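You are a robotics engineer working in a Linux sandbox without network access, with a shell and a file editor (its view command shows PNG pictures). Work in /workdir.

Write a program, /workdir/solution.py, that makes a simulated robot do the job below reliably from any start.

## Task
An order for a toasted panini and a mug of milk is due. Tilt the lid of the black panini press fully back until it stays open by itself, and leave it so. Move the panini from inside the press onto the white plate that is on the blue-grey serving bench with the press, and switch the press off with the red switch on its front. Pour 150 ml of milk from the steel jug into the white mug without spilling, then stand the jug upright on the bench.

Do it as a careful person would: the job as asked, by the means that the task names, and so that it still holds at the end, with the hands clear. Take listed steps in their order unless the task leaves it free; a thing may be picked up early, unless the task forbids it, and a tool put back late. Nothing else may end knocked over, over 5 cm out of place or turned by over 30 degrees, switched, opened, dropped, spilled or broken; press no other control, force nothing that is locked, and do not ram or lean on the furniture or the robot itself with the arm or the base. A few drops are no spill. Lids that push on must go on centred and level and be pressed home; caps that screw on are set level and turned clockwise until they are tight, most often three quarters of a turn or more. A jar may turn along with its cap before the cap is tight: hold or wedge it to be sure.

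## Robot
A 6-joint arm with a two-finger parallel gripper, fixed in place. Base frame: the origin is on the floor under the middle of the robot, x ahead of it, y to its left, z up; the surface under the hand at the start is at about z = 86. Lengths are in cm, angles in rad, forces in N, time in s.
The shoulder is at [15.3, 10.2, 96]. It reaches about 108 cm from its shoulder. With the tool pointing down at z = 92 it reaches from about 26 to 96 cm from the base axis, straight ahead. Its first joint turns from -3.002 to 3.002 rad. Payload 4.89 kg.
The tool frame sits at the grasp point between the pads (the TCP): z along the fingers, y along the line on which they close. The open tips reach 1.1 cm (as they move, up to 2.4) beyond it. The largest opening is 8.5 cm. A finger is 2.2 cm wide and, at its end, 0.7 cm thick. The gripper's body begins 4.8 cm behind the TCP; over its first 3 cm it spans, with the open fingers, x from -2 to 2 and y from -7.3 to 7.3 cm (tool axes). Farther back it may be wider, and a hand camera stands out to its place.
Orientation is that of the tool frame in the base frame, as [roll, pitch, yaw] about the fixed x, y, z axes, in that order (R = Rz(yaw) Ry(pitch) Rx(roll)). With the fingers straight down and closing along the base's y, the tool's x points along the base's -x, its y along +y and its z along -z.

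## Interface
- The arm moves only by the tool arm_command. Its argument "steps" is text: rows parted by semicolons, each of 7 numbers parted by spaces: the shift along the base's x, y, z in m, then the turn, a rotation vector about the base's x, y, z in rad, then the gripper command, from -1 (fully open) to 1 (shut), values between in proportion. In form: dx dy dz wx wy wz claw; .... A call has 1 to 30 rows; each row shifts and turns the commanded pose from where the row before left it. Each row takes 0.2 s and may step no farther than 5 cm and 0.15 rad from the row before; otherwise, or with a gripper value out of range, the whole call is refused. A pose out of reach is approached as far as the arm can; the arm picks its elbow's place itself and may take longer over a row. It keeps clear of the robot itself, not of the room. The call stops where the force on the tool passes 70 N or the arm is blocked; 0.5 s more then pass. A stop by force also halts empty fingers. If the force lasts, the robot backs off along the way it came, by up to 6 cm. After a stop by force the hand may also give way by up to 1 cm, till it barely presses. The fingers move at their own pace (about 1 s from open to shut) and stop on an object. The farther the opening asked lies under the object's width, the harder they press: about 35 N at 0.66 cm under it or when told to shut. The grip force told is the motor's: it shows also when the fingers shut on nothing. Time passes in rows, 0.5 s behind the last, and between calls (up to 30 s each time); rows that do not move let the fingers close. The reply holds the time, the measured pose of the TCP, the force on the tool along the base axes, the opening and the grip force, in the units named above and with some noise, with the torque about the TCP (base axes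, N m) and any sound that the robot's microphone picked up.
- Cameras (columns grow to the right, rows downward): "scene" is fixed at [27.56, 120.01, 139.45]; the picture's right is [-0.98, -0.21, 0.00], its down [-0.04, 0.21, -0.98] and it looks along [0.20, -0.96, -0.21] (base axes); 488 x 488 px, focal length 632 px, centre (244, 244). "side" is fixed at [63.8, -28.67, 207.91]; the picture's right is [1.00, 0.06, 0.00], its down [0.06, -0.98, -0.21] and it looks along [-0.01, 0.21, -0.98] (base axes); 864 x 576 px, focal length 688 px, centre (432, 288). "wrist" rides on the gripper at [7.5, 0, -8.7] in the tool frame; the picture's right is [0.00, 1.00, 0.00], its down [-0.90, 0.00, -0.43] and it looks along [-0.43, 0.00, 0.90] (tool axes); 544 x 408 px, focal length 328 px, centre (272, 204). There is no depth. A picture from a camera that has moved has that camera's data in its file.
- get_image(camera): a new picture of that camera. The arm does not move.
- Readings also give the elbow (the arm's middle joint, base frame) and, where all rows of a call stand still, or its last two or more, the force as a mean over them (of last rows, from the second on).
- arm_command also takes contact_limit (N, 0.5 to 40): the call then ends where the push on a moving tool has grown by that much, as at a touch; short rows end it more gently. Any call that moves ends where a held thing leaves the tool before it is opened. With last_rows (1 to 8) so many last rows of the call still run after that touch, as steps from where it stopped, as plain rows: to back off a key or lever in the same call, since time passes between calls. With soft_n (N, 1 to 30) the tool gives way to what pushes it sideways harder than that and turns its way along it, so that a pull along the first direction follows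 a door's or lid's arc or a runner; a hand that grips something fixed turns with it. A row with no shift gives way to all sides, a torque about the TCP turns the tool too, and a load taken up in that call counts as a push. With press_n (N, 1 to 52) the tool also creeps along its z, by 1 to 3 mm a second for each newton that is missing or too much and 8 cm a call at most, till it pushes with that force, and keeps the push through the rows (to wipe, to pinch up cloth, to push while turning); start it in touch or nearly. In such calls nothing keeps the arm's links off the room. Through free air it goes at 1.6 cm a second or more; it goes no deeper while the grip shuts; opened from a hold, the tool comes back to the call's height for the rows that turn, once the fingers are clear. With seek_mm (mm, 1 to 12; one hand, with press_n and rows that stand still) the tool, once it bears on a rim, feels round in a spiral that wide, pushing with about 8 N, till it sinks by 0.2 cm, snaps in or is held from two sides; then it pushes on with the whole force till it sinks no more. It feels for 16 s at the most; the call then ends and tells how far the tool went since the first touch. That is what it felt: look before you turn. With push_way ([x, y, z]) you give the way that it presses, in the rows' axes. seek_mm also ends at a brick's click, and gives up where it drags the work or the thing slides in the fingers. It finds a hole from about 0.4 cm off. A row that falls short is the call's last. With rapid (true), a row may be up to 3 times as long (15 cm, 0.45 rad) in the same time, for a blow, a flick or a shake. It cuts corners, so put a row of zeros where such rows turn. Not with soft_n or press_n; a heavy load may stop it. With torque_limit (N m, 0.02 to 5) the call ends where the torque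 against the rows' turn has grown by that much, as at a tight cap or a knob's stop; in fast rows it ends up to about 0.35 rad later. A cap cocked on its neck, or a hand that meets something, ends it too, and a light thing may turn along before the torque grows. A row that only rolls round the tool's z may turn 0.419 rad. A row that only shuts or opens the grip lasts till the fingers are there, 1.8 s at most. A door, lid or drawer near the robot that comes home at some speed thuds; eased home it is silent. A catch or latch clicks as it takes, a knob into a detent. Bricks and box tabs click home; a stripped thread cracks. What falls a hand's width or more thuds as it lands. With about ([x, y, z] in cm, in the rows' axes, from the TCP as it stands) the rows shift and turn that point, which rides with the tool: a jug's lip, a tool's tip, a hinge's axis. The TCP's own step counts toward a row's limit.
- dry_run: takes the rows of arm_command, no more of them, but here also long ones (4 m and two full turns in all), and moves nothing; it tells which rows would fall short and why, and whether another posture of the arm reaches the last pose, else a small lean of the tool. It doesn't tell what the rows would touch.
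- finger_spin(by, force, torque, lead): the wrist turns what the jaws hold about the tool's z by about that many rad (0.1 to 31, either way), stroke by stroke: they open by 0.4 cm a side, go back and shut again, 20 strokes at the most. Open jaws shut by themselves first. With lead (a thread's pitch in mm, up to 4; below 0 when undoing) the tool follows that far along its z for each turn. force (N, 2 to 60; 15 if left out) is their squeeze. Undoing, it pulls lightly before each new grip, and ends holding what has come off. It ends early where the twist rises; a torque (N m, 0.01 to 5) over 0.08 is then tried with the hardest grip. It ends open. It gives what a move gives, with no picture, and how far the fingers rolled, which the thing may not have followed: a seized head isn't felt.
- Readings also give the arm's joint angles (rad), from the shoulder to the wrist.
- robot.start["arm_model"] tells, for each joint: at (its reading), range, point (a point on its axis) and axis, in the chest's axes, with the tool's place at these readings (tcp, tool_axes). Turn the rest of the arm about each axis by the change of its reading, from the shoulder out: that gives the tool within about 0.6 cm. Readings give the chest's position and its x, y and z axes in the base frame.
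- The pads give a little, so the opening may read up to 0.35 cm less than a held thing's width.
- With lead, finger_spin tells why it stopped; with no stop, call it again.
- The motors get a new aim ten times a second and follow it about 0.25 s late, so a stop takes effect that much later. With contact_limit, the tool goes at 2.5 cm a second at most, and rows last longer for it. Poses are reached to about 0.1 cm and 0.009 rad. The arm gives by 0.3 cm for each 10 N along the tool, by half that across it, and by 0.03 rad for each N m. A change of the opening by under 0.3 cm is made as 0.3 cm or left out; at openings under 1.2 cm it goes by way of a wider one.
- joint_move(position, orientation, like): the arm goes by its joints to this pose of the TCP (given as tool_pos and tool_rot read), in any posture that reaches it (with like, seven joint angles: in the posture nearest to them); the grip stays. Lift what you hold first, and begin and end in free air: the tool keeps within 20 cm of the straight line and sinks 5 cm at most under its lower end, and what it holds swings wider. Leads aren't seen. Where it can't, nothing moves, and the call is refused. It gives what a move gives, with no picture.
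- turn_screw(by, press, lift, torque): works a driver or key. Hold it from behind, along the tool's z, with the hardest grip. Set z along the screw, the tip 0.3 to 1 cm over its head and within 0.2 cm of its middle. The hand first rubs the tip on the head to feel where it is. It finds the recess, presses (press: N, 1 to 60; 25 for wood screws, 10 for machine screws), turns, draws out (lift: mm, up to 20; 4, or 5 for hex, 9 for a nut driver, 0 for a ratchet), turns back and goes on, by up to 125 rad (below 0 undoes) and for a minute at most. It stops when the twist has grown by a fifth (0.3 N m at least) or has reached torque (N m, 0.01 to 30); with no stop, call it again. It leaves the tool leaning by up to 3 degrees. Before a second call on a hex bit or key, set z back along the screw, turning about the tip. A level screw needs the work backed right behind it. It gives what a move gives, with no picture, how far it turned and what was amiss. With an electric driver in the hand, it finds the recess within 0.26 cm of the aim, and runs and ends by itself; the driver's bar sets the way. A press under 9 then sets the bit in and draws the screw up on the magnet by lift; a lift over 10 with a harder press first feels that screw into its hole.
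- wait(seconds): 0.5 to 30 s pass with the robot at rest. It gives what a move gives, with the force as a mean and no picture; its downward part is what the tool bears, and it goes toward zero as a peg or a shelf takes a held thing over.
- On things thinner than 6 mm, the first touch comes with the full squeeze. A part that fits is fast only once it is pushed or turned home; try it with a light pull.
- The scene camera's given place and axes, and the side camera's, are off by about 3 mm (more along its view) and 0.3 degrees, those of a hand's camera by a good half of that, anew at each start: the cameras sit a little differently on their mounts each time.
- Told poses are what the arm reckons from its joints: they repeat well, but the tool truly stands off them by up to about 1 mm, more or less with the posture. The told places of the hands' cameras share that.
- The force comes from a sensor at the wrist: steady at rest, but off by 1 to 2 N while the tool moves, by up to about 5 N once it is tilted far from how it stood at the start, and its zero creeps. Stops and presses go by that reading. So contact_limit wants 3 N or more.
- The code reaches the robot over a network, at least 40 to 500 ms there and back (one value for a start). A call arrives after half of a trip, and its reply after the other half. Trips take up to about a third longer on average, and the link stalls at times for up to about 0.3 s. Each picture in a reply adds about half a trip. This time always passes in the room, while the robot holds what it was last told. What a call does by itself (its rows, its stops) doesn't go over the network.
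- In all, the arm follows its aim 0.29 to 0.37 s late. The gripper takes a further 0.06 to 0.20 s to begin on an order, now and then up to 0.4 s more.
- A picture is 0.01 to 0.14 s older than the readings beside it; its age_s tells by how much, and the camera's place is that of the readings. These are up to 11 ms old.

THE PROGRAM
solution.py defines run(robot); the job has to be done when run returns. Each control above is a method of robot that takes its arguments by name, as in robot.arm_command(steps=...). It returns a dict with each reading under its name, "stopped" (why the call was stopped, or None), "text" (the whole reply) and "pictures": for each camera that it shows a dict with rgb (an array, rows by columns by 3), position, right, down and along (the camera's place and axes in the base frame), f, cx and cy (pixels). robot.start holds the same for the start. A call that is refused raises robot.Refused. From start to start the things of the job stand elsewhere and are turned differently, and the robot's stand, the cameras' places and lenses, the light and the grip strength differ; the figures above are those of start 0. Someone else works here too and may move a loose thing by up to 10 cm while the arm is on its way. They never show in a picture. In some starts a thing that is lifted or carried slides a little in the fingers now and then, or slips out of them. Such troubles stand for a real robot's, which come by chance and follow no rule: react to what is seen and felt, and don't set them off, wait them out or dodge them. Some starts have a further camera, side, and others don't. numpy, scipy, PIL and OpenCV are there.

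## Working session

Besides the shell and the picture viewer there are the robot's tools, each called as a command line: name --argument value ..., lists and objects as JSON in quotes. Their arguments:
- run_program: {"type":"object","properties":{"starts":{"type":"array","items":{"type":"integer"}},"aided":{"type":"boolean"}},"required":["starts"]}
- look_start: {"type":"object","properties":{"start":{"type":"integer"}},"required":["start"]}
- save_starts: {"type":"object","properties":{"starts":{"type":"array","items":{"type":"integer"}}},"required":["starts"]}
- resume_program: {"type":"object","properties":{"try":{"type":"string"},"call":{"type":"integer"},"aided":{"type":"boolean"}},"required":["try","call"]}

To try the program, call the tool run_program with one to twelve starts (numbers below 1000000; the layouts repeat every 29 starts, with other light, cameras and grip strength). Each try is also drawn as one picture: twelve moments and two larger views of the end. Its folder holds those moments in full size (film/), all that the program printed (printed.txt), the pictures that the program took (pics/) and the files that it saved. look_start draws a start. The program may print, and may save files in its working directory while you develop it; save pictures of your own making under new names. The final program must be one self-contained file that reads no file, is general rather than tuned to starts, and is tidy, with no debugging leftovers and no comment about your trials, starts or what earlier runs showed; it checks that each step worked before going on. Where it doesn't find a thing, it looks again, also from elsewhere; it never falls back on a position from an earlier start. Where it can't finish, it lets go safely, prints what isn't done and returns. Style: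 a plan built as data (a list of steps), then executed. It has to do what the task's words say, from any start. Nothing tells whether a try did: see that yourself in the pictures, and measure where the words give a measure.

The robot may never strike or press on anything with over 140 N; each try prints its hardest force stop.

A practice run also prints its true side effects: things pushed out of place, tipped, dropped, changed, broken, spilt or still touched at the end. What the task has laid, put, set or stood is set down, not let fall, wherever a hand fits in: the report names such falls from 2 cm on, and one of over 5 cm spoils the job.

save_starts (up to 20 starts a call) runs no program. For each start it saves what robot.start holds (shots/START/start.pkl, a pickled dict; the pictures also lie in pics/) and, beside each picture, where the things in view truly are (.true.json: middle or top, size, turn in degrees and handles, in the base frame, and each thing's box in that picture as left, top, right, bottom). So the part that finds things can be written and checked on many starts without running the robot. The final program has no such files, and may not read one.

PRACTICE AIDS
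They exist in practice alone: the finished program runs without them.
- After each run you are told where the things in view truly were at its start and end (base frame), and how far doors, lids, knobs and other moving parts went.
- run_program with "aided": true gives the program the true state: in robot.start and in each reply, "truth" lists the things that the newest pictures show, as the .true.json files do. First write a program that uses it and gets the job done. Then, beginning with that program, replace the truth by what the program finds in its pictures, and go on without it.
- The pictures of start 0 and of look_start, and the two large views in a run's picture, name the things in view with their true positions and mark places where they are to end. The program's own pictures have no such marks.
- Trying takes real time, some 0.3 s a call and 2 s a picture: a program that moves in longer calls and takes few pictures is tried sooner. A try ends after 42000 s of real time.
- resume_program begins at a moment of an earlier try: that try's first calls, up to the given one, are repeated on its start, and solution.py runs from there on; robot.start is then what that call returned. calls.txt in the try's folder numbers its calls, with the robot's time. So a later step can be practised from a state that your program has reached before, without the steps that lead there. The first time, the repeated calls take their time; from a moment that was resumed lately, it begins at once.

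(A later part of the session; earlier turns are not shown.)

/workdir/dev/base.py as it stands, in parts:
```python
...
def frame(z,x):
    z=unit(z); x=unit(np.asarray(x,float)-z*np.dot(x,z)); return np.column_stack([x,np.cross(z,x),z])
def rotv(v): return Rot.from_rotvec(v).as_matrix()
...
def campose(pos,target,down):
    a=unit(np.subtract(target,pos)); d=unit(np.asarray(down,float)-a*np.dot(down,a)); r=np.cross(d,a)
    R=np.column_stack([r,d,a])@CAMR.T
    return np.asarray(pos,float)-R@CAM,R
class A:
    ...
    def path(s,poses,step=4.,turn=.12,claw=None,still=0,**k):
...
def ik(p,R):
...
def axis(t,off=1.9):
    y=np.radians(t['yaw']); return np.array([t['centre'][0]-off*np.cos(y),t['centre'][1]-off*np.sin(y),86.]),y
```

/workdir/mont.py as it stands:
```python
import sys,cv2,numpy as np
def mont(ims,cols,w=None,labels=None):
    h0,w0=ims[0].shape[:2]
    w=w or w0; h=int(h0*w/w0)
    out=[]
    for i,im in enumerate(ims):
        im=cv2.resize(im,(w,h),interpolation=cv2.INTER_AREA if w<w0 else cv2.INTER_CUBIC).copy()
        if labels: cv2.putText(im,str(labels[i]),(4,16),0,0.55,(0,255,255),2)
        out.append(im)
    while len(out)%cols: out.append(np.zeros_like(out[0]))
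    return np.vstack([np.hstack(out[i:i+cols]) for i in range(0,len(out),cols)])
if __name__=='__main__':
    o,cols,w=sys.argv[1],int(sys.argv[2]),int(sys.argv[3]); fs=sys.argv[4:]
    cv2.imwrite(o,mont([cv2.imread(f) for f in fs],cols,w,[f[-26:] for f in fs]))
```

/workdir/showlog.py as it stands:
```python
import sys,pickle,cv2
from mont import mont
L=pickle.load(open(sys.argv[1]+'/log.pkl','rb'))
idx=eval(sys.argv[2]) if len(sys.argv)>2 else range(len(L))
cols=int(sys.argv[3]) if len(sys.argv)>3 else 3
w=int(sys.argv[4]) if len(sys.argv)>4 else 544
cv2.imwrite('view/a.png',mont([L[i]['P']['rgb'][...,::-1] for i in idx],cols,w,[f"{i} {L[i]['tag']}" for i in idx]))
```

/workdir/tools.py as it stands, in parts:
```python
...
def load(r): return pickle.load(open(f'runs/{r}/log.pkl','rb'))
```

View /workdir/view/a.png

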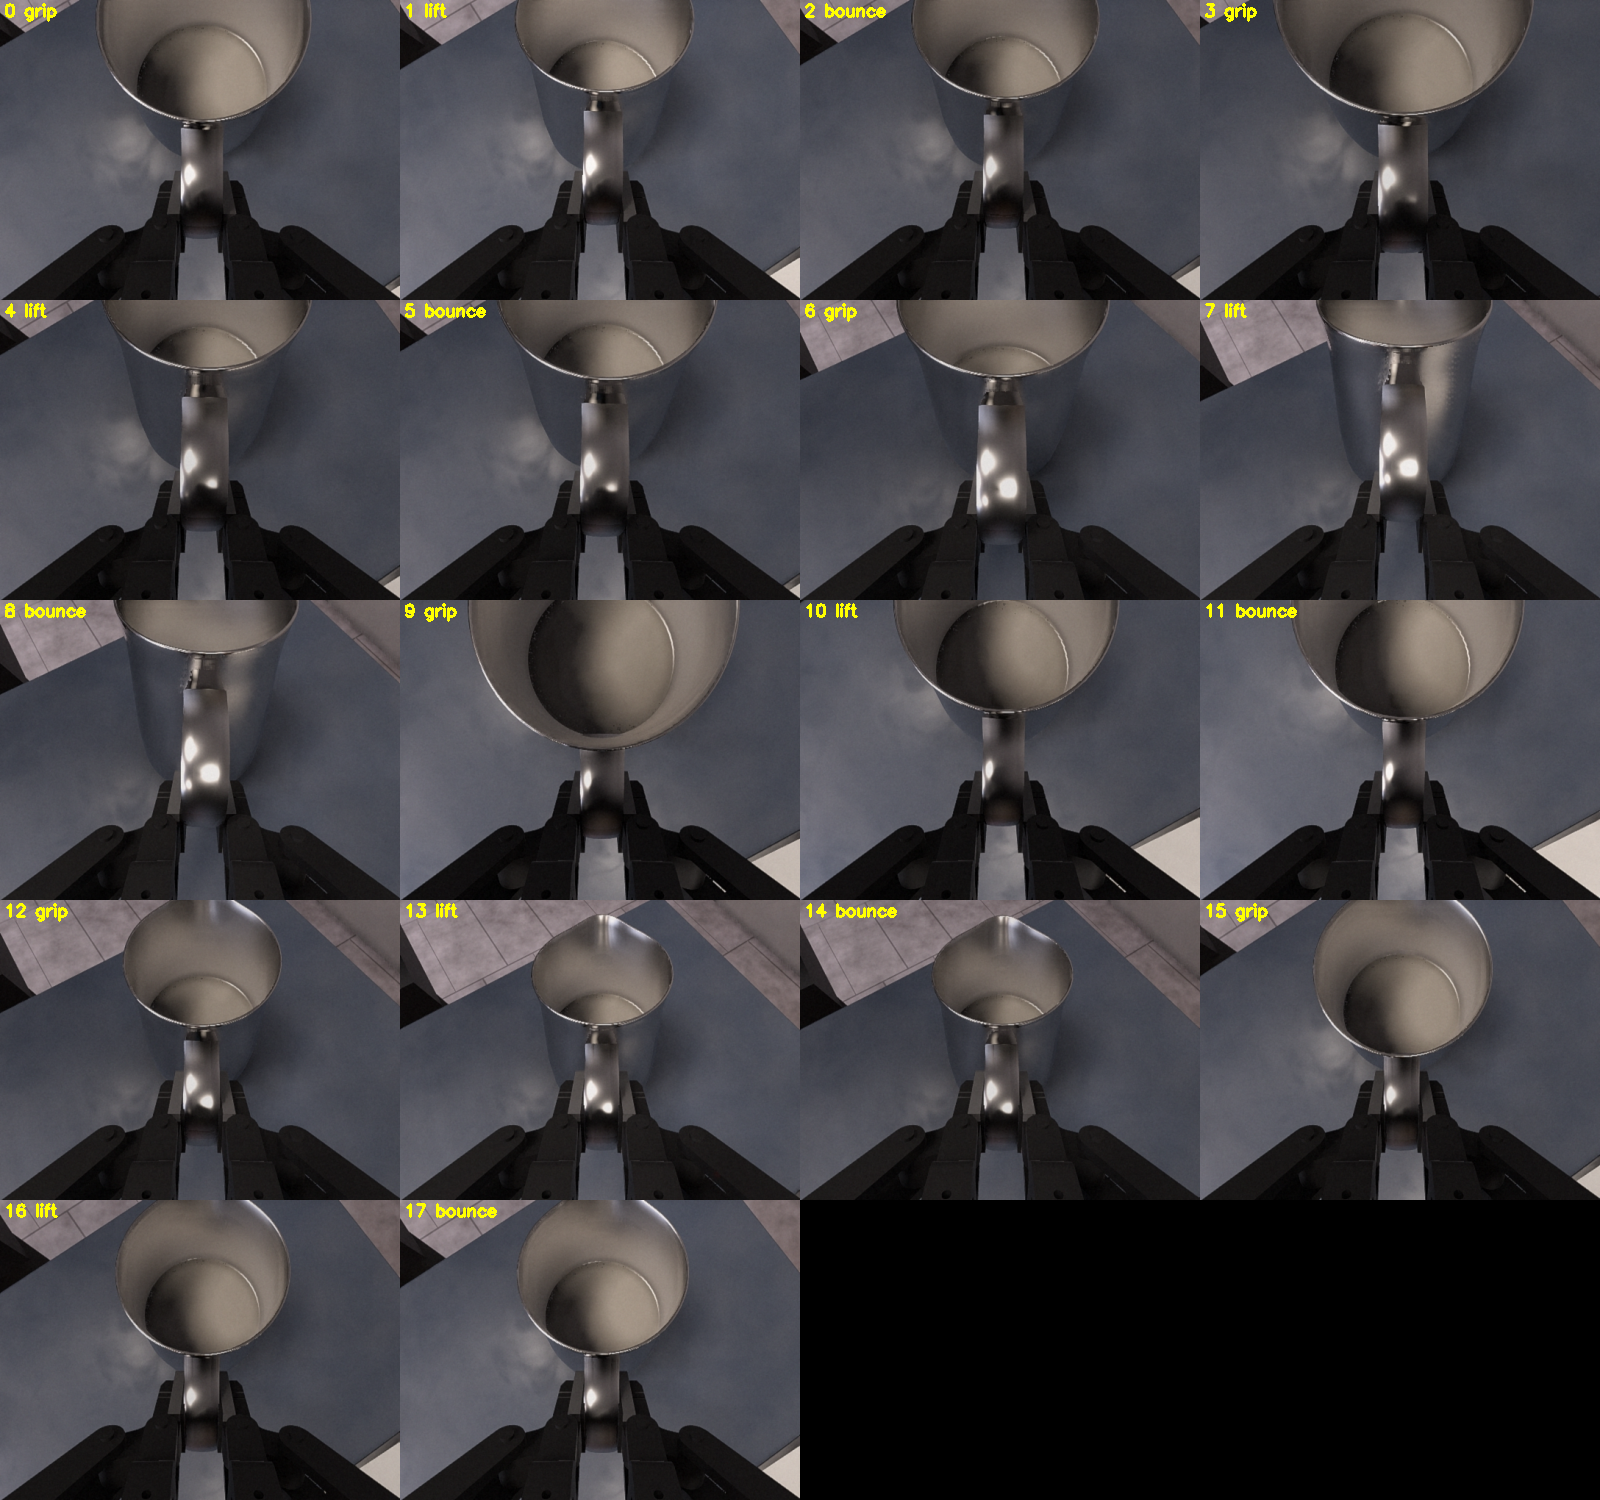

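```bash
cd /workdir; python3 showlog.py runs/012_start0 '[3,23,43,4,5,25,26,45,46]' 3 544; cp view/a.png view/b.png;  python3 showlog.py runs/004_start0 '[0,1,2,3,4,5]' 3 544; cp view/a.png view/c.png; python3 showlog.py runs/008_start0 '[15,16,17]' 3 544
```

```text
(no output)
```

View /workdir/view/b.png

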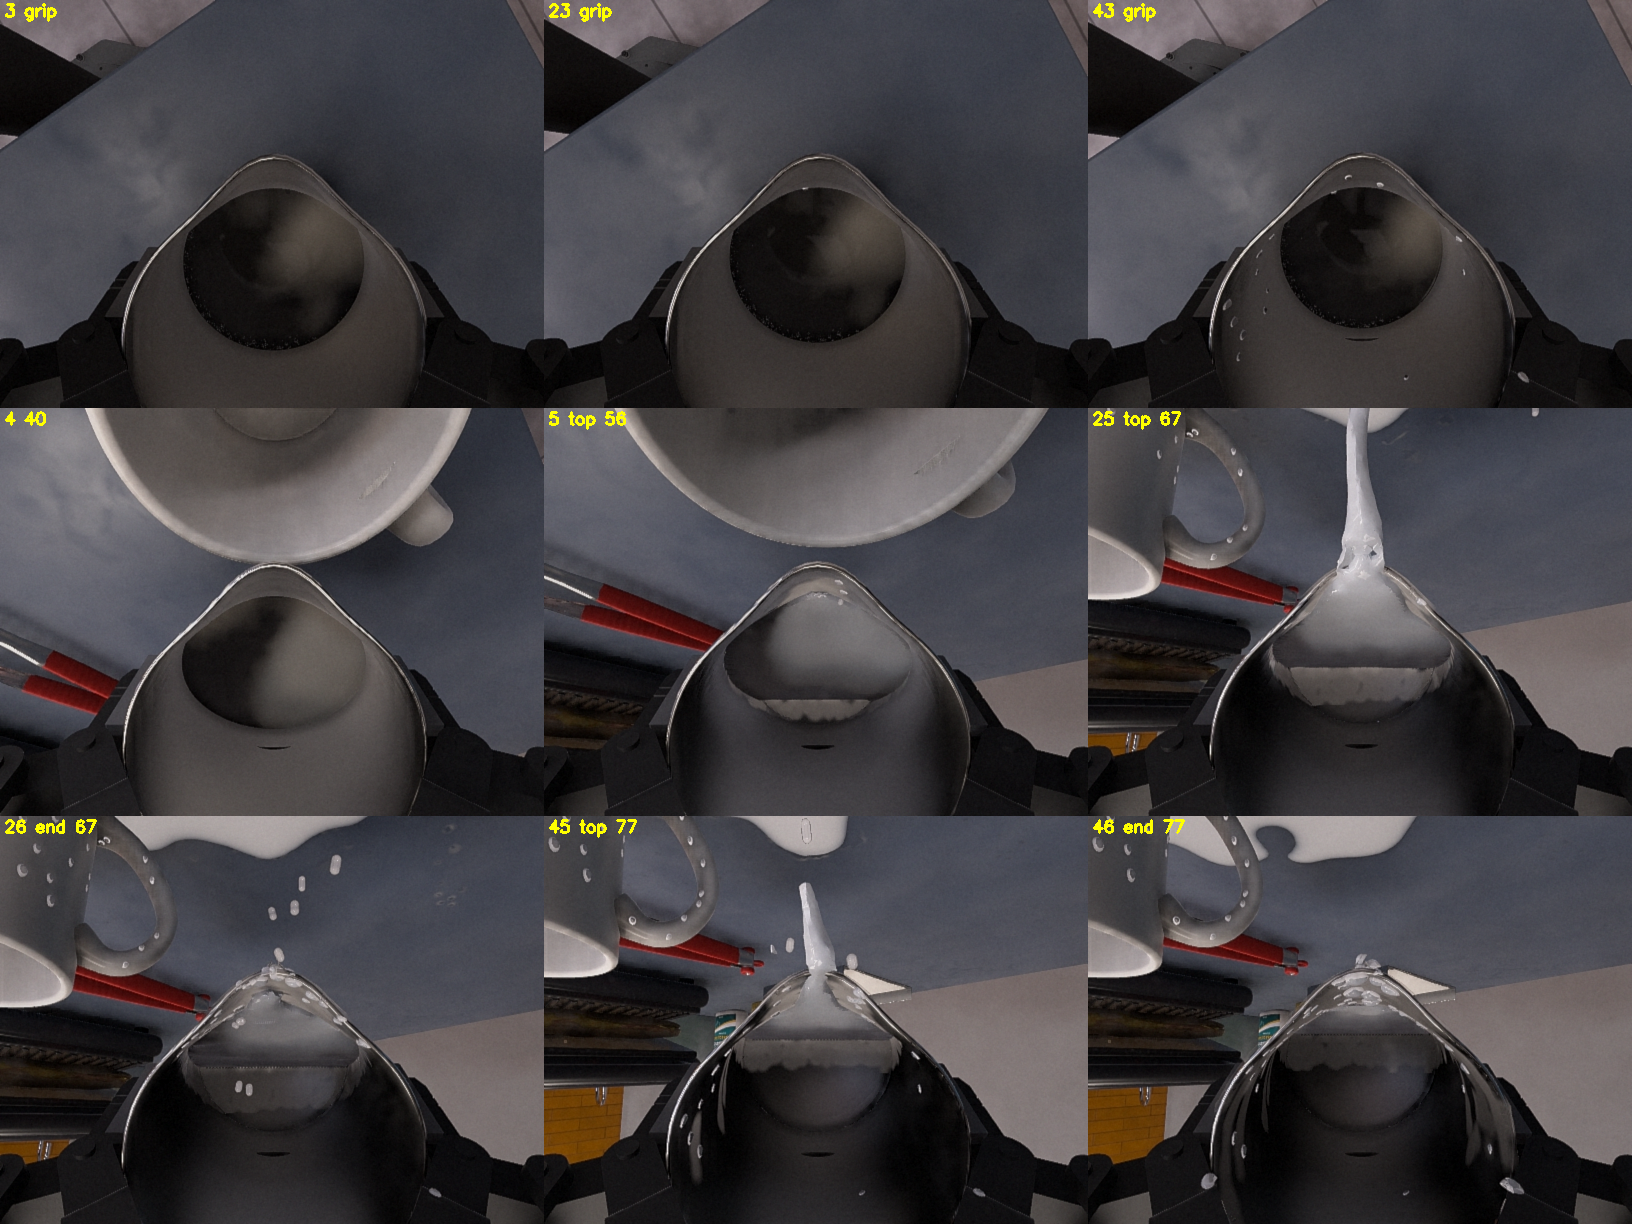

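View /workdir/view/c.png

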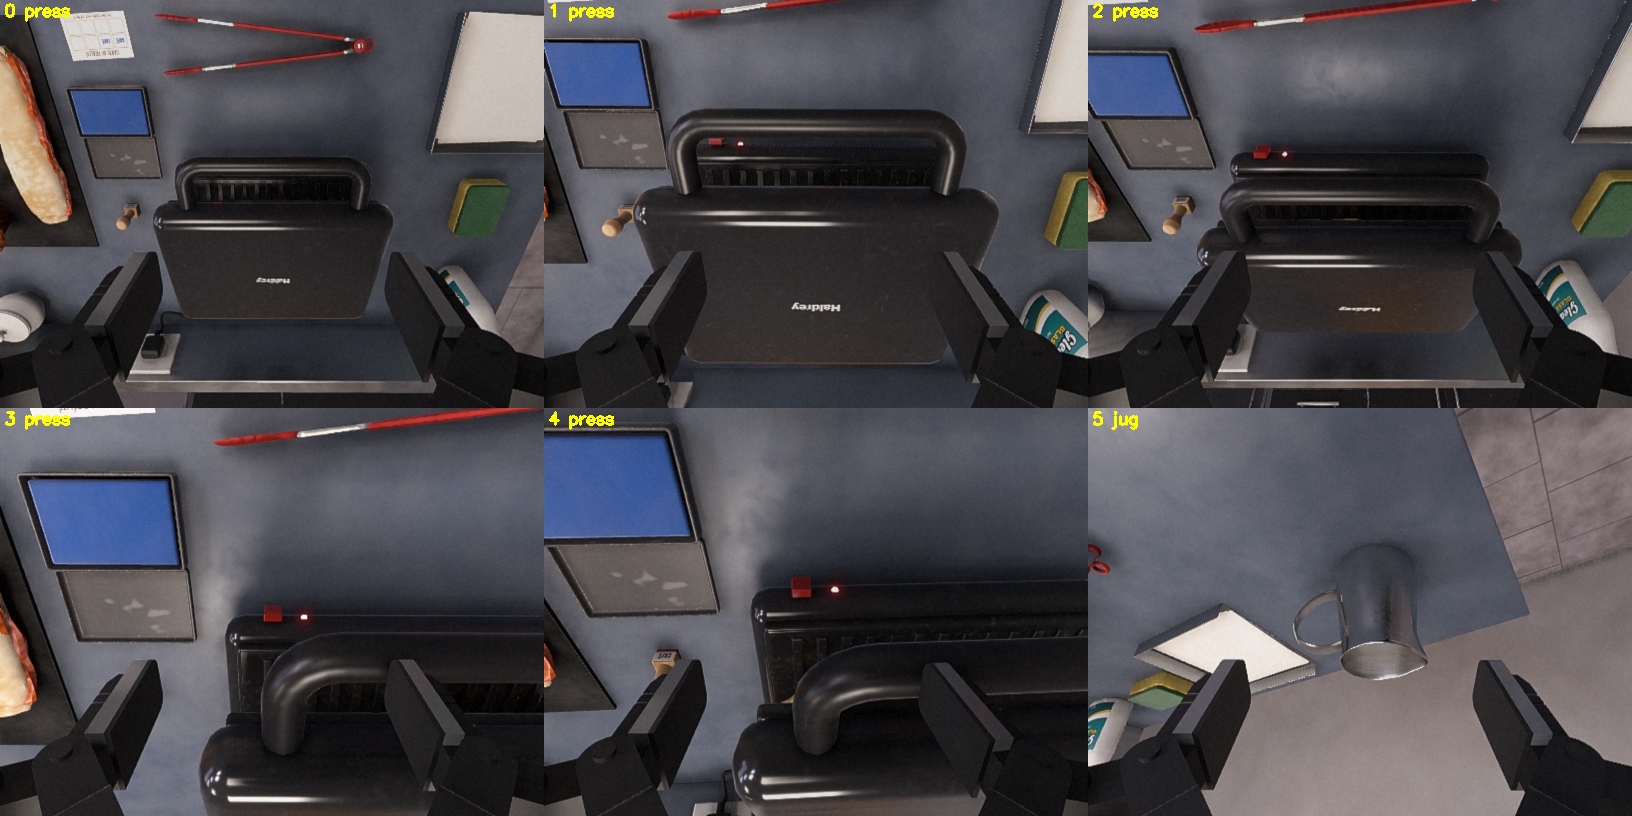

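View /workdir/view/a.png

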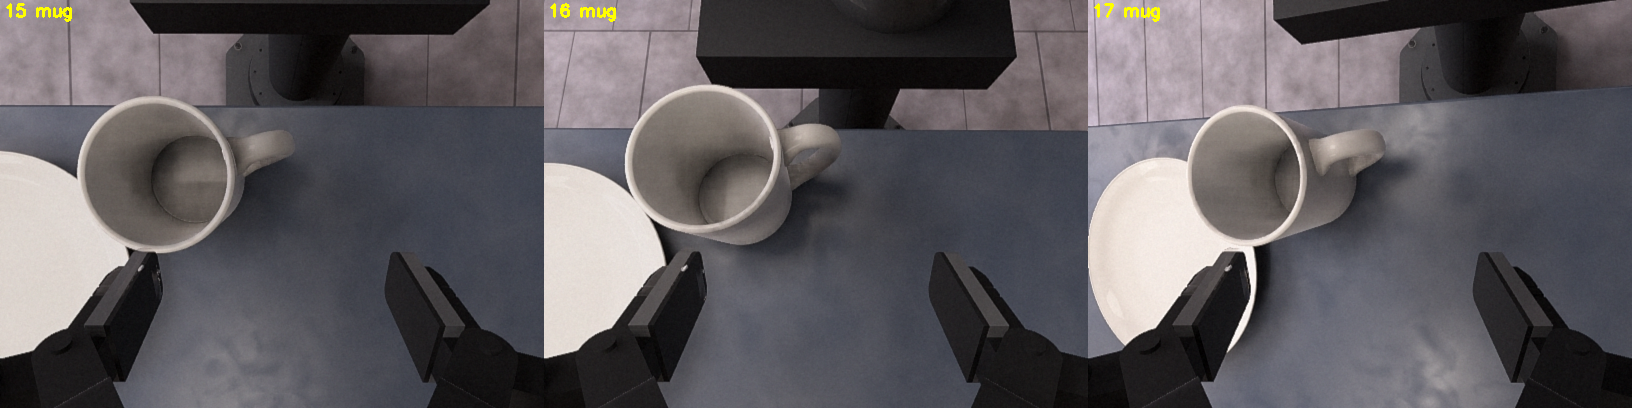

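```bash
cd /workdir; ls shots/0 shots/0/pics; python3 - <<'E'
import json,glob,pickle,numpy as np,sys
sys.path.insert(0,'dev')
from base import *
S={}
for s in range(29):
    T={}
    for f in glob.glob(f'shots/{s}/pics/*.true.json'):
        d=json.load(open(f)); d=d if isinstance(d,list) else d.get('things',d)
        for t in d: T[t['name']]=t
    S[s]=T
    st=pickle.load(open(f'shots/{s}/start.pkl','rb'))
    j,jy=axis(T['steel milk jug']); m,my=axis(T['mug']); pl=T['side plate']['centre']
    b=np.radians(20); J=rotv([0,0,jy+np.pi]); q=ik(j+[0,0,7],J@frame([np.sin(b),0,-np.cos(b)],[1,0,0]))
    print(s,st['tool_pos'],'pan',T['cheese panini']['centre'][:2],T['cheese panini'].get('size'),'jug',j[:2].round(0),round(np.degrees(jy)),'mug',m[:2].round(0),round(np.degrees(my)),'pl',pl[:2],'d',np.linalg.norm(j-m).round(0),np.linalg.norm(m[:2]-pl[:2]).round(0),'q',q if q is None else q.round(2))
pickle.dump(S,open('dev/layouts.pkl','wb'))
for n in ['mug','steel milk jug','side plate']: print(n,{str(S[s][n].get('size')) for s in S})
print(S[0]['mug'],S[0]['panini press lid'],S[0]['panini press switch'])
for n,t in S[0].items():
    c=t.get('centre') or t.get('top')
    if c and 20<c[0]<125 and -75<c[1]<50: print(n,c,t.get('size'),t.get('yaw'))
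E
```

```text
shots/0:
pics
start.pkl

shots/0/pics:
000_scene.json
000_scene.png
000_scene.true.json
000_side.json
000_side.png
000_side.true.json
000_wrist.json
000_wrist.png
000_wrist.true.json
0 [37.31, -10.59, 136.82] pan [88.0, -2.0] [6.3, 26.8, 3.7] jug [40. 27.] -33 mug [34. -8.] 98 pl [41.2, -28.4] d 36.0 22.0 q [0.22 0.04 2.07 1.86 1.32 0.76]
1 [34.93, 16.91, 138.37] pan [88.0, -7.0] [6.3, 26.8, 3.7] jug [40. 16.] -145 mug [49. -2.] 57 pl [38.5, -29.1] d 21.0 29.0 q [-0.06 -0.35  2.54  2.47  1.36  2.5 ]
2 [33.18, -20.15, 142.79] pan [88.0, -7.0] [6.3, 26.8, 3.7] jug [33. 16.] -26 mug [44. -2.] 92 pl [43.5, -29.8] d 21.0 28.0 q [-0.02 -0.22  2.29  1.75  1.43  0.41]
3 [26.94, -39.01, 132.86] pan [88.0, -12.0] [6.3, 26.8, 3.7] jug [52. 31.] -95 mug [43. -9.] -23 pl [46.4, -30.6] d 41.0 22.0 q [0.19 0.17 2.03 2.3  1.24 1.86]
4 [33.74, -19.16, 132.87] pan [93.0, -12.0] [6.3, 26.8, 3.7] jug [55. 16.] -113 mug [ 58. -31.] -80 pl [40.6, -35.0] d 46.0 18.0 q [-0.12  0.08  2.14  2.32  1.24  1.87]
5 [34.36, 32.71, 132.87] pan [88.0, -2.0] [6.3, 26.8, 3.7] jug [44. 33.] 27 mug [35. 14.] -146 pl [45.4, -29.3] d 21.0 44.0 q [ 0.44  0.28  1.75  1.69  1.58 -0.03]
6 [34.94, 16.92, 132.86] pan [88.0, -2.0] [6.3, 26.8, 3.7] jug [41. 25.] -93 mug [43. -9.] 168 pl [40.6, -28.9] d 33.0 20.0 q [ 0.08 -0.14  2.33  2.24  1.23  1.71]
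7 [38.28, 5.91, 132.9] pan [88.0, -7.0] [6.3, 26.8, 3.7] jug [34. 17.] 113 mug [38. -3.] -151 pl [38.6, -29.6] d 21.0 26.0 q [ 0.39 -0.26  2.4   2.15  1.92 -1.58]
8 [32.39, -21.41, 132.88] pan [83.0, -12.0] [6.3, 26.8, 3.7] jug [40.  2.] 59 mug [ 30. -15.] -79 pl [31.1, -36.8] d 20.0 22.0 q [-0.11 -0.15  2.28  1.98  1.89 -1.11]
9 [38.02, -7.56, 136.5] pan [88.0, -7.0] [6.3, 26.8, 3.7] jug [40. 12.] -81 mug [ 35. -10.] -56 pl [41.0, -32.5] d 23.0 24.0 q [-0.27 -0.25  2.35  1.96  1.25  1.12]
10 [37.13, -11.15, 138.25] pan [88.0, -12.0] [6.3, 26.8, 3.7] jug [44. 13.] 156 mug [ 43. -15.] -57 pl [46.1, -38.7] d 28.0 24.0 q [ 0.1  -0.19  2.45  2.57  1.74 -2.65]
11 [23.63, -30.84, 138.86] pan [88.0, -12.0] [6.3, 26.8, 3.7] jug [49. 17.] -147 mug [43. -3.] -96 pl [38.7, -32.9] d 20.0 31.0 q [-0.04 -0.1   2.37  2.57  1.37  2.56]
12 [38.64, -3.75, 132.88] pan [83.0, -7.0] [6.3, 26.8, 3.7] jug [39. 32.] -11 mug [47.  1.] -143 pl [37.3, -27.2] d 32.0 30.0 q [0.37 0.14 1.95 1.79 1.39 0.53]
13 [33.41, -19.84, 132.8] pan [88.0, -7.0] [6.3, 26.8, 3.7] jug [37. 15.] 139 mug [41. -2.] 6 pl [39.7, -22.0] d 17.0 20.0 q [ 0.25 -0.31  2.5   2.4   1.86 -2.21]
14 [43.56, -5.31, 132.84] pan [83.0, -12.0] [6.3, 26.8, 3.7] jug [36. 23.] -119 mug [39. -6.] -142 pl [39.5, -35.7] d 29.0 30.0 q [ 0.09 -0.35  2.52  2.38  1.28  2.2 ]
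15 [38.02, -7.66, 136.37] pan [83.0, -7.0] [6.3, 26.8, 3.7] jug [28. 28.] 93 mug [41.  1.] -108 pl [33.4, -26.6] d 30.0 28.0 q [ 0.7  -0.07  2.19  1.9   1.85 -0.89]
16 [32.73, -20.86, 135.05] pan [88.0, -7.0] [6.3, 26.8, 3.7] jug [45. 23.] 146 mug [34.  2.] -89 pl [36.3, -29.2] d 23.0 32.0 q [ 0.37  0.    2.25  2.46  1.86 -2.2 ]
17 [37.81, -8.68, 132.88] pan [88.0, -2.0] [6.3, 26.8, 3.7] jug [35. 12.] -85 mug [ 50. -10.] -10 pl [41.6, -29.7] d 27.0 21.0 q [-0.33 -0.46  2.48  1.87  1.25  1.13]
18 [36.96, 11.73, 135.8] pan [88.0, -7.0] [6.3, 26.8, 3.7] jug [48.  8.] -161 mug [ 40. -11.] 44 pl [39.2, -32.5] d 20.0 22.0 q [-0.26 -0.2   2.46  2.55  1.38  2.58]
19 [34.88, 17.0, 132.86] pan [88.0, -7.0] [6.3, 26.8, 3.7] jug [32. -2.] -72 mug [52. -2.] 4 pl [45.0, -29.4] d 20.0 28.0 q [-0.79 -0.46  2.43  1.66  1.42  0.44]
20 [29.38, -37.25, 132.85] pan [83.0, -12.0] [6.3, 26.8, 3.7] jug [36.  8.] 87 mug [ 43. -17.] 12 pl [42.1, -38.5] d 27.0 21.0 q [ 0.1  -0.27  2.39  2.07  1.92 -1.4 ]
21 [37.32, 10.73, 132.82] pan [93.0, -7.0] [6.3, 26.8, 3.7] jug [37. 27.] 52 mug [36.  7.] 42 pl [47.2, -22.8] d 20.0 32.0 q [ 0.48  0.1   1.99  1.77  1.71 -0.4 ]
22 [37.45, 10.09, 137.65] pan [93.0, -7.0] [6.3, 26.8, 3.7] jug [50. 30.] -3 mug [46. -4.] -28 pl [43.6, -32.1] d 34.0 29.0 q [0.29 0.32 1.71 1.7  1.46 0.32]
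23 [37.37, 10.43, 132.84] pan [88.0, -7.0] [6.3, 26.8, 3.7] jug [40. 27.] -161 mug [37.  0.] -119 pl [38.1, -28.3] d 27.0 28.0 q [ 0.36 -0.15  2.44  2.63  1.58 -3.11]
24 [32.84, 20.57, 132.91] pan [88.0, -2.0] [6.3, 26.8, 3.7] jug [31. 21.] 73 mug [54.  3.] 108 pl [42.2, -18.7] d 29.0 25.0 q [ 0.47 -0.12  2.23  1.86  1.82 -0.77]
25 [28.1, -26.78, 132.87] pan [88.0, -12.0] [6.3, 26.8, 3.7] jug [45. 23.] 160 mug [ 35. -17.] 110 pl [44.0, -37.8] d 41.0 23.0 q [ 0.35 -0.03  2.31  2.55  1.79 -2.47]
26 [38.72, -1.8, 132.87] pan [83.0, -7.0] [6.3, 26.8, 3.7] jug [47. 31.] -83 mug [ 42. -14.] 162 pl [40.7, -33.1] d 45.0 19.0 q [0.21 0.09 2.11 2.23 1.22 1.66]
27 [33.14, -20.18, 135.03] pan [88.0, -12.0] [6.3, 26.8, 3.7] jug [31. 20.] 72 mug [53. -1.] -115 pl [37.7, -39.0] d 30.0 41.0 q [ 0.45 -0.15  2.25  1.86  1.82 -0.78]
28 [25.99, -28.8, 137.87] pan [88.0, -7.0] [6.3, 26.8, 3.7] jug [47. 23.] -39 mug [44.  7.] -135 pl [37.5, -30.8] d 16.0 38.0 q [0.09 0.12 1.99 1.85 1.33 0.74]
mug {'[11.6, 7.8, 9.5]'}
steel milk jug {'[12.5, 8.6, 11.0]'}
side plate {'[20.0, 19.7, 2.0]'}
{'name': 'mug', 'centre': [33.7, -6.2, 90.7], 'size': [11.6, 7.8, 9.5], 'yaw': 98.0, 'tilt': 0, 'foot_top_z': [86.0, 95.5], 'handles': [[32.9, -0.9, 91.5]], 'box': [322, 315, 361, 370]} {'name': 'panini press lid', 'centre': [90.4, -2.0, 97.9], 'handles': [[74.1, -2.0, 100.5]], 'moves': 'turns', 'axis': [0.0, 1.0, 0.0], 'pivot': [103.3, -2.0, 93.1], 'now': 11.5, 'shut_open': [0.0, 100.0], 'box': [0, 269, 167, 339]} {'name': 'panini press switch', 'centre': [77.9, -13.0, 88.7], 'handles': [[77.8, -13.0, 88.0]], 'moves': 'turns', 'axis': [0.0, -1.0, 0.0], 'pivot': [78.0, -13.0, 88.8], 'now': 7.0, 'shut_open': [-7.0, 7.0], 'box': [149, 323, 154, 333]}
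panini press lid [90.4, -2.0, 97.9] None None
cheese panini [88.0, -2.0, 93.6] [6.3, 26.8, 3.7] 0.0
side plate [41.2, -28.4, 87.0] [20.0, 19.7, 2.0] 139.0
panini press switch [77.9, -13.0, 88.7] None None
steel milk jug [41.7, 26.3, 91.5] [12.5, 8.6, 11.0] -33.0
mug [33.7, -6.2, 90.7] [11.6, 7.8, 9.5] 98.0
serving bench [70.0, -53.3, 86.0] [190.5, 80.0] -90.0
```

```bash
mkdir -p /workdir/src; cd /workdir; cat > src/a_head.py <<'E'
"""Serve a toasted panini and a mug of milk.

Lengths are in cm and angles in rad. Places are in the robot's base frame unless
a comment names another one. Everything is located with the wrist camera.
"""
from collections import namedtuple

import cv2
import numpy as np
from scipy.spatial.transform import Rotation

MILK_ML = 150.0

BENCH = 86.0
UP = np.array([0.0, 0.0, 1.0])
DEG = np.pi / 180

# The gripper, and the wrist camera in the tool frame (axes: right, down, along).
FULL_OPENING = 8.5
CAMERA_PLACE = np.array([7.5, 0.0, -8.7])
CAMERA_AXES = np.array([[0.0, -0.9026, -0.4304], [1.0, 0.0, 0.0], [0.0, -0.4304, 0.9026]])

# The press in its own frame: origin on the bench under the hinge, x to its back.
HINGE = np.array([0.0, 0.0, 7.1])
BAR_REACH, BAR_RADIUS = 30.1, 1.1
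BAR_SHUT, BAR_OPEN = 14.2 * DEG, 102.7 * DEG
GRILL_MIDDLE = np.array([-15.3, 0.0, 5.8])
SWITCH = np.array([-25.4, -11.0, 2.7])
LAMP = np.array([-24.9, -8.5, 2.7])

PANINI_LENGTH, PANINI_WIDTH, PANINI_HEIGHT = 26.8, 6.3, 3.7
PLATE_RADIUS, PLATE_HEIGHT = 10.0, 2.0

# The mug in its own frame: origin under its axis, x to its handle.
MUG_RADIUS, MUG_BORE, MUG_HEIGHT, MUG_HANDLE = 3.9, 3.5, 9.5, 7.7

# The jug in its own frame: origin under its axis, x to its spout.
JUG_RADIUS, JUG_HEIGHT, JUG_HANDLE = 4.3, 11.0, 8.15
JUG_LIP = np.array([4.25, 0.0, JUG_HEIGHT])


class Trouble(Exception):
    """A step did not go as it should."""


# ---------------------------------------------------------------- geometry

def unit(vector):
    vector = np.asarray(vector, float)
    return vector / np.linalg.norm(vector)


def turn(x=0.0, y=0.0, z=0.0):
    """Rotation matrix of a rotation vector."""
    return Rotation.from_rotvec([x, y, z]).as_matrix()


def wrapped(angle):
    return (angle + np.pi) % (2 * np.pi) - np.pi


def heading(yaw):
    return np.array([np.cos(yaw), np.sin(yaw), 0.0])


def axes(z, x):
    """Rotation matrix with the given z axis and an x axis as near to x as can be."""
    z = unit(z)
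    x = unit(np.asarray(x, float) - z * np.dot(x, z))
    return np.column_stack([x, np.cross(z, x), z])


class Pose:
    """A rigid placement; `a @ b` chains two, and calling one moves points."""

    def __init__(self, pos=(0.0, 0.0, 0.0), rot=np.eye(3)):
        self.pos, self.rot = np.array(pos, float), np.array(rot, float)

    def __call__(self, points):
        return np.asarray(points, float) @ self.rot.T + self.pos

    def __matmul__(self, other):
        return Pose(self(other.pos), self.rot @ other.rot)

    def inverse(self):
        return Pose(-self.pos @ self.rot, self.rot.T)

    def shifted(self, shift):
        return Pose(self.pos + shift, self.rot)

    def raised(self, height):
        return self.shifted(height * UP)

    def step_to(self, other):
        """Shift and rotation vector that lead to the other pose."""
        return other.pos - self.pos, Rotation.from_matrix(other.rot @ self.rot.T).as_rotvec()

    def distance(self, other):
        """Distance along the bench."""
        return float(np.hypot(*(other.pos - self.pos)[:2]))

    @property
    def yaw(self):
        return float(np.arctan2(self.rot[1, 0], self.rot[0, 0]))


def standing(x, y, yaw=0.0, height=0.0):
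    return Pose([x, y, BENCH + height], turn(z=yaw))


def line(start, end, step=4.0, swing=0.12):
    """Poses along the straight way from start (left out) to end."""
    shift, rotvec = start.step_to(end)
    count = int(max(1, np.ceil(np.linalg.norm(shift) / step), np.ceil(np.linalg.norm(rotvec) / swing)))
    return [Pose(start.pos + shift * k, turn(*(rotvec * k)) @ start.rot)
            for k in np.arange(1, count + 1) / count]


def camera_pose(place, target, down=(1.0, 0.0, 0.0)):
    """Tool pose that puts the wrist camera at a place, looking at a target."""
    frame = axes(np.subtract(target, place), down)
    rot = np.column_stack([-frame[:, 1], frame[:, 0], frame[:, 2]]) @ CAMERA_AXES.T
    return Pose(place - rot @ CAMERA_PLACE, rot)


E
cat > src/b_arm.py <<'E'
# ---------------------------------------------------------------- the arm

ARM_ROOT = np.array([6.0, 0.0, 96.0])
UPPER_ARM, FOREARM, WRIST_LINK, HAND = 42.5, 39.2, 10.0, 24.2
UPPER_ARM_OFFSET, FOREARM_OFFSET, WRIST_OFFSET = 13.8, 0.7, 13.4
TOOL_AT_ZERO = np.array([[-1.0, 0.0, 0.0], [0.0, 0.0, 1.0], [0.0, 1.0, 0.0]])
JOINT_LOW = np.array([-2.9, -1.55, 0.25, -1.05, 0.3, -3.0])
JOINT_HIGH = np.array([2.9, 1.85, 2.76, 4.65, 2.84, 3.0])

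# Balls (x, y, z, radius) that cover the hand and its camera, in the tool frame.
HAND_BALLS = np.array(
    [[0, 0, -20, 4.2], [0, 0, -16, 4.2], [0, 0, -12, 4.2], [0, 0, -8, 3.4], [4, 0, -11, 2], [7.8, 0, -10, 2.4]]
    + [[0, side * y, z, r] for side in (-1, 1) for y, z, r in ((5, -6, 2.3), (5.2, -3, 1.7), (4.6, 0, 1.2))])


def joints_for(pose):
    """Joint angles that put the tool at a pose, or None where there are none."""
    wrist = pose.pos - HAND * pose.rot[:, 2] - ARM_ROOT
    radius = np.hypot(wrist[0], wrist[1])
    if radius < WRIST_OFFSET + 2:
        return None
    pan = np.arctan2(wrist[1], wrist[0]) - np.arcsin(WRIST_OFFSET / radius)
    rot = turn(z=-pan) @ pose.rot
    bend = np.arccos(np.clip(rot[1, 2], -1, 1))
    lean = np.arctan2(-rot[0, 2], -rot[2, 2])
    out = np.sqrt(radius ** 2 - WRIST_OFFSET ** 2) - WRIST_LINK * np.cos(lean)
    up = wrist[2] + WRIST_LINK * np.sin(lean)
    cosine = (out ** 2 + up ** 2 - UPPER_ARM ** 2 - FOREARM ** 2) / (2 * UPPER_ARM * FOREARM)
    if abs(cosine) > 1:
        return None
    elbow = np.arccos(cosine)
    lift = np.arctan2(out, up) - np.arctan2(FOREARM * np.sin(elbow), UPPER_ARM + FOREARM * cosine)
    roll = turn(x=bend) @ turn(y=-lean) @ rot @ TOOL_AT_ZERO.T
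    return np.array([pan, lift, elbow, lift + elbow - lean, bend, np.arctan2(roll[0, 2], roll[0, 0])])


def reachable(pose):
    """Joint angles for a pose if they all lie well inside their ranges, else None."""
    joints = joints_for(pose)
    inside = joints is not None and np.all(joints > JOINT_LOW) and np.all(joints < JOINT_HIGH)
    return joints if inside else None


def arm_at(joints):
    """Tool pose at these joint angles, and balls that cover the arm's links."""
    pan, lift, elbow, flex, bend, roll = joints
    lean = lift + elbow - flex
    side = np.array([0.0, 1.0, 0.0])
    middle = UPPER_ARM * np.array([np.sin(lift), 0, np.cos(lift)])
    end = middle + FOREARM * np.array([np.sin(lift + elbow), 0, np.cos(lift + elbow)])
    wrist = end + WRIST_OFFSET * side + WRIST_LINK * np.array([np.cos(lean), 0, -np.sin(lean)])
    balls = [[*(middle * k + UPPER_ARM_OFFSET * side), 7.0 if k in (0, 1) else 5.5] for k in np.linspace(0, 1, 9)]
    balls += [[*(middle + (end - middle) * k + FOREARM_OFFSET * side), 4.5] for k in np.linspace(0, 1, 9)]
    balls += [[*(end + k * side), 5.5] for k in (FOREARM_OFFSET, WRIST_OFFSET / 2, WRIST_OFFSET)]
    balls = np.array(balls + [[*wrist, 5.5]])
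    root = Pose(ARM_ROOT, turn(z=pan))
    rot = turn(y=lean) @ turn(x=-bend) @ turn(y=roll) @ TOOL_AT_ZERO
    return root @ Pose(wrist + HAND * rot[:, 2], rot), placed(root, balls)


def placed(pose, balls):
    return np.column_stack([pose(balls[:, :3]), balls[:, 3]])


def block(pose, middle, half_x, half_y, rounding, height):
    """An upright obstacle with a rounded rectangle for its outline."""
    return [*pose([*middle, 0.0])[:2], pose.yaw, half_x, half_y, rounding, BENCH + height]


def clearance(balls, blocks):
    """Least gap between any of the balls and any of the blocks."""
    if not len(balls) or not len(blocks):
        return np.inf
    x, y, yaw, half_x, half_y, rounding, top = np.array(blocks).T
    dx, dy = balls[:, 0, None] - x, balls[:, 1, None] - y
    out_x = np.abs(dx * np.cos(yaw) + dy * np.sin(yaw)) - half_x
    out_y = np.abs(dy * np.cos(yaw) - dx * np.sin(yaw)) - half_y
    beside = np.hypot(out_x.clip(0), out_y.clip(0)) + np.maximum(out_x, out_y).clip(None, 0) - rounding
    above = balls[:, 2, None] - top
    gap = np.hypot(beside.clip(0), above.clip(0)) + np.maximum(beside, above).clip(None, 0)
    return float(np.min(gap - balls[:, 3, None]))


def path_clearance(poses, blocks, load=np.zeros((0, 4))):
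    """Least gap of the arm, the hand and its load on a path; -inf if the arm can't follow it."""
    least, before = np.inf, None
    for pose in poses:
        joints = reachable(pose)
        if joints is None or (before is not None and np.max(np.abs(joints - before)) > 1.0):
            return -np.inf
        links = arm_at(joints)[1]
        balls = np.vstack([links, placed(pose, HAND_BALLS), placed(pose, load)])
        least = min(least, clearance(balls, blocks), np.min(links[:, 2] - links[:, 3]) - BENCH)
        before = joints
    return least


def swing(start, end, step, swing_step):
    """Poses from start (left out) to end with every joint moving evenly."""
    first, last = joints_for(start), joints_for(end)
    if first is None or last is None:
        return line(start, end, step, swing_step)
    poses = [arm_at(first + (last - first) * k)[0] for k in np.linspace(0, 1, 21)]
    steps = np.array([[np.linalg.norm(part) for part in a.step_to(b)] for a, b in zip(poses, poses[1:])])
    count = int(max(1, np.ceil(20 * np.max(steps / [step, swing_step]))))
    return [arm_at(first + (last - first) * k)[0] for k in np.arange(1, count + 1) / count]


class Arm:
    """Moves the arm and the fingers, and keeps the latest readings."""

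    def __init__(self, robot):
        self.robot = robot
        self.reading = robot.start
        self.opening = FULL_OPENING

    @property
    def pose(self):
        return Pose(self.reading['tool_pos'], Rotation.from_euler('xyz', self.reading['tool_rot']).as_matrix())

    @property
    def width(self):
        return self.reading['width']

    @property
    def squeeze(self):
        return self.reading['grip_force']

    def send(self, steps, **limits):
        """Run (shift, rotation vector) steps; returns why they were stopped, or None."""
        claw = np.clip(1 - 2 * self.opening / FULL_OPENING, -1, 1)
        rows = [' '.join('%.5f' % value for value in (*shift / 100, *rotvec, claw)) for shift, rotvec in steps]
        for first in range(0, len(rows), 30):
            self.reading = self.robot.arm_command(steps='; '.join(rows[first:first + 30]), **limits)
            if self.reading['stopped']:
                return self.reading['stopped']
        return None

    def steps_through(self, poses, step=4.8, swing_step=0.145):
        dense = [self.pose]
        for pose in poses:
            dense += line(dense[-1], pose, step, swing_step)
        return [a.step_to(b) for a, b in zip(dense, dense[1:])]

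    def follow(self, poses, step=4.8, swing_step=0.145):
        """Go through the poses, expecting to meet nothing."""
        stopped = self.send(self.steps_through(poses, step, swing_step))
        if stopped:
            raise Trouble('a move was stopped: ' + stopped)

    def move(self, pose, step=4.0, swing_step=0.12):
        self.follow([pose], step, swing_step)

    def feel(self, pose, force, step=0.3):
        """Go slowly towards a pose; tells whether something was touched on the way."""
        return bool(self.send(self.steps_through([pose], step), contact_limit=force))

    def grip(self, opening):
        self.opening = opening
        self.send([(np.zeros(3), np.zeros(3))])

    def wait(self, seconds):
        self.reading = self.robot.wait(seconds=seconds)

    def route(self, goal, blocks, load=np.zeros((0, 4)), step=4.5, swing_step=0.135):
        """The lowest way to a pose that keeps clear of the blocks, or None."""
        start = self.pose
        ends = [path_clearance([pose], blocks, load) for pose in (start, goal)]
        wanted = min([3.0] + [gap - 0.3 for gap in ends if np.isfinite(gap)])
        for height in BENCH + np.array([0, 18, 24, 30, 38, 46]):
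            first, last = (pose.raised(max(0.0, height - pose.pos[2])) for pose in (start, goal))
            poses = line(start, first, step) if first.pos[2] > start.pos[2] else []
            poses += swing(first, last, step, swing_step)
            poses += line(last, goal, step) if last.pos[2] > goal.pos[2] else []
            if path_clearance(poses, blocks, load) >= wanted:
                return poses
        return None


E
python3 - <<'E'
import numpy as np,time
exec(open('src/a_head.py').read()+open('src/b_arm.py').read())
p=Pose([37.31,-10.59,136.82],Rotation.from_euler('xyz',[-3.141,0,3.14]).as_matrix())
q=joints_for(p); print(q); P,b=arm_at(q); print(P.pos,P.rot.round(3)); print(b[[0,8,9,17]])
import sys; sys.path.insert(0,'dev'); import base
c=camera_pose(np.array([48,0,131.]),[50,3,86]); print(c.pos,c.rot-base.campose([48,0,131],[50,3,86],[1,0,0])[1])
t=time.time(); 
for i in range(100): path_clearance([p],[block(standing(40,0),(0,0),0,0,4,10)]*6)
print((time.time()-t)*10,'ms')
E
```

```text
[-0.74323579 -0.25801762  1.17240434  0.91478706  1.57123333 -0.74164322]
[ 37.31 -10.59 136.82] [[-1.     0.002 -0.   ]
 [ 0.002  1.    -0.001]
 [ 0.    -0.001 -1.   ]]
[[ 15.33809988  10.16070325  96.           7.        ]
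 [  7.35349331  17.49888171 137.09315265   7.        ]
 [ -1.51093484   7.85357645 137.09315265   4.5       ]
 [ 21.3534364  -13.15971142 161.01599237   4.5       ]]
[ 51.51294872   0.72743359 120.08849611] [[ 3.18054435e-05  0.00000000e+00  1.34709529e-05]
 [ 8.96074460e-07  0.00000000e+00 -2.11566663e-06]
 [-1.34411169e-05  0.00000000e+00  3.17349995e-05]]
0.19585371017456055 ms
```

```bash
cd /workdir; python3 showlog.py runs/007_start0 '[0,2,3,4,5,6,7,8,10]' 3 500; cp view/a.png view/b.png;  python3 showlog.py runs/005_start0 '[1,3,14,15]' 4 400
```

```text
(no output)
```

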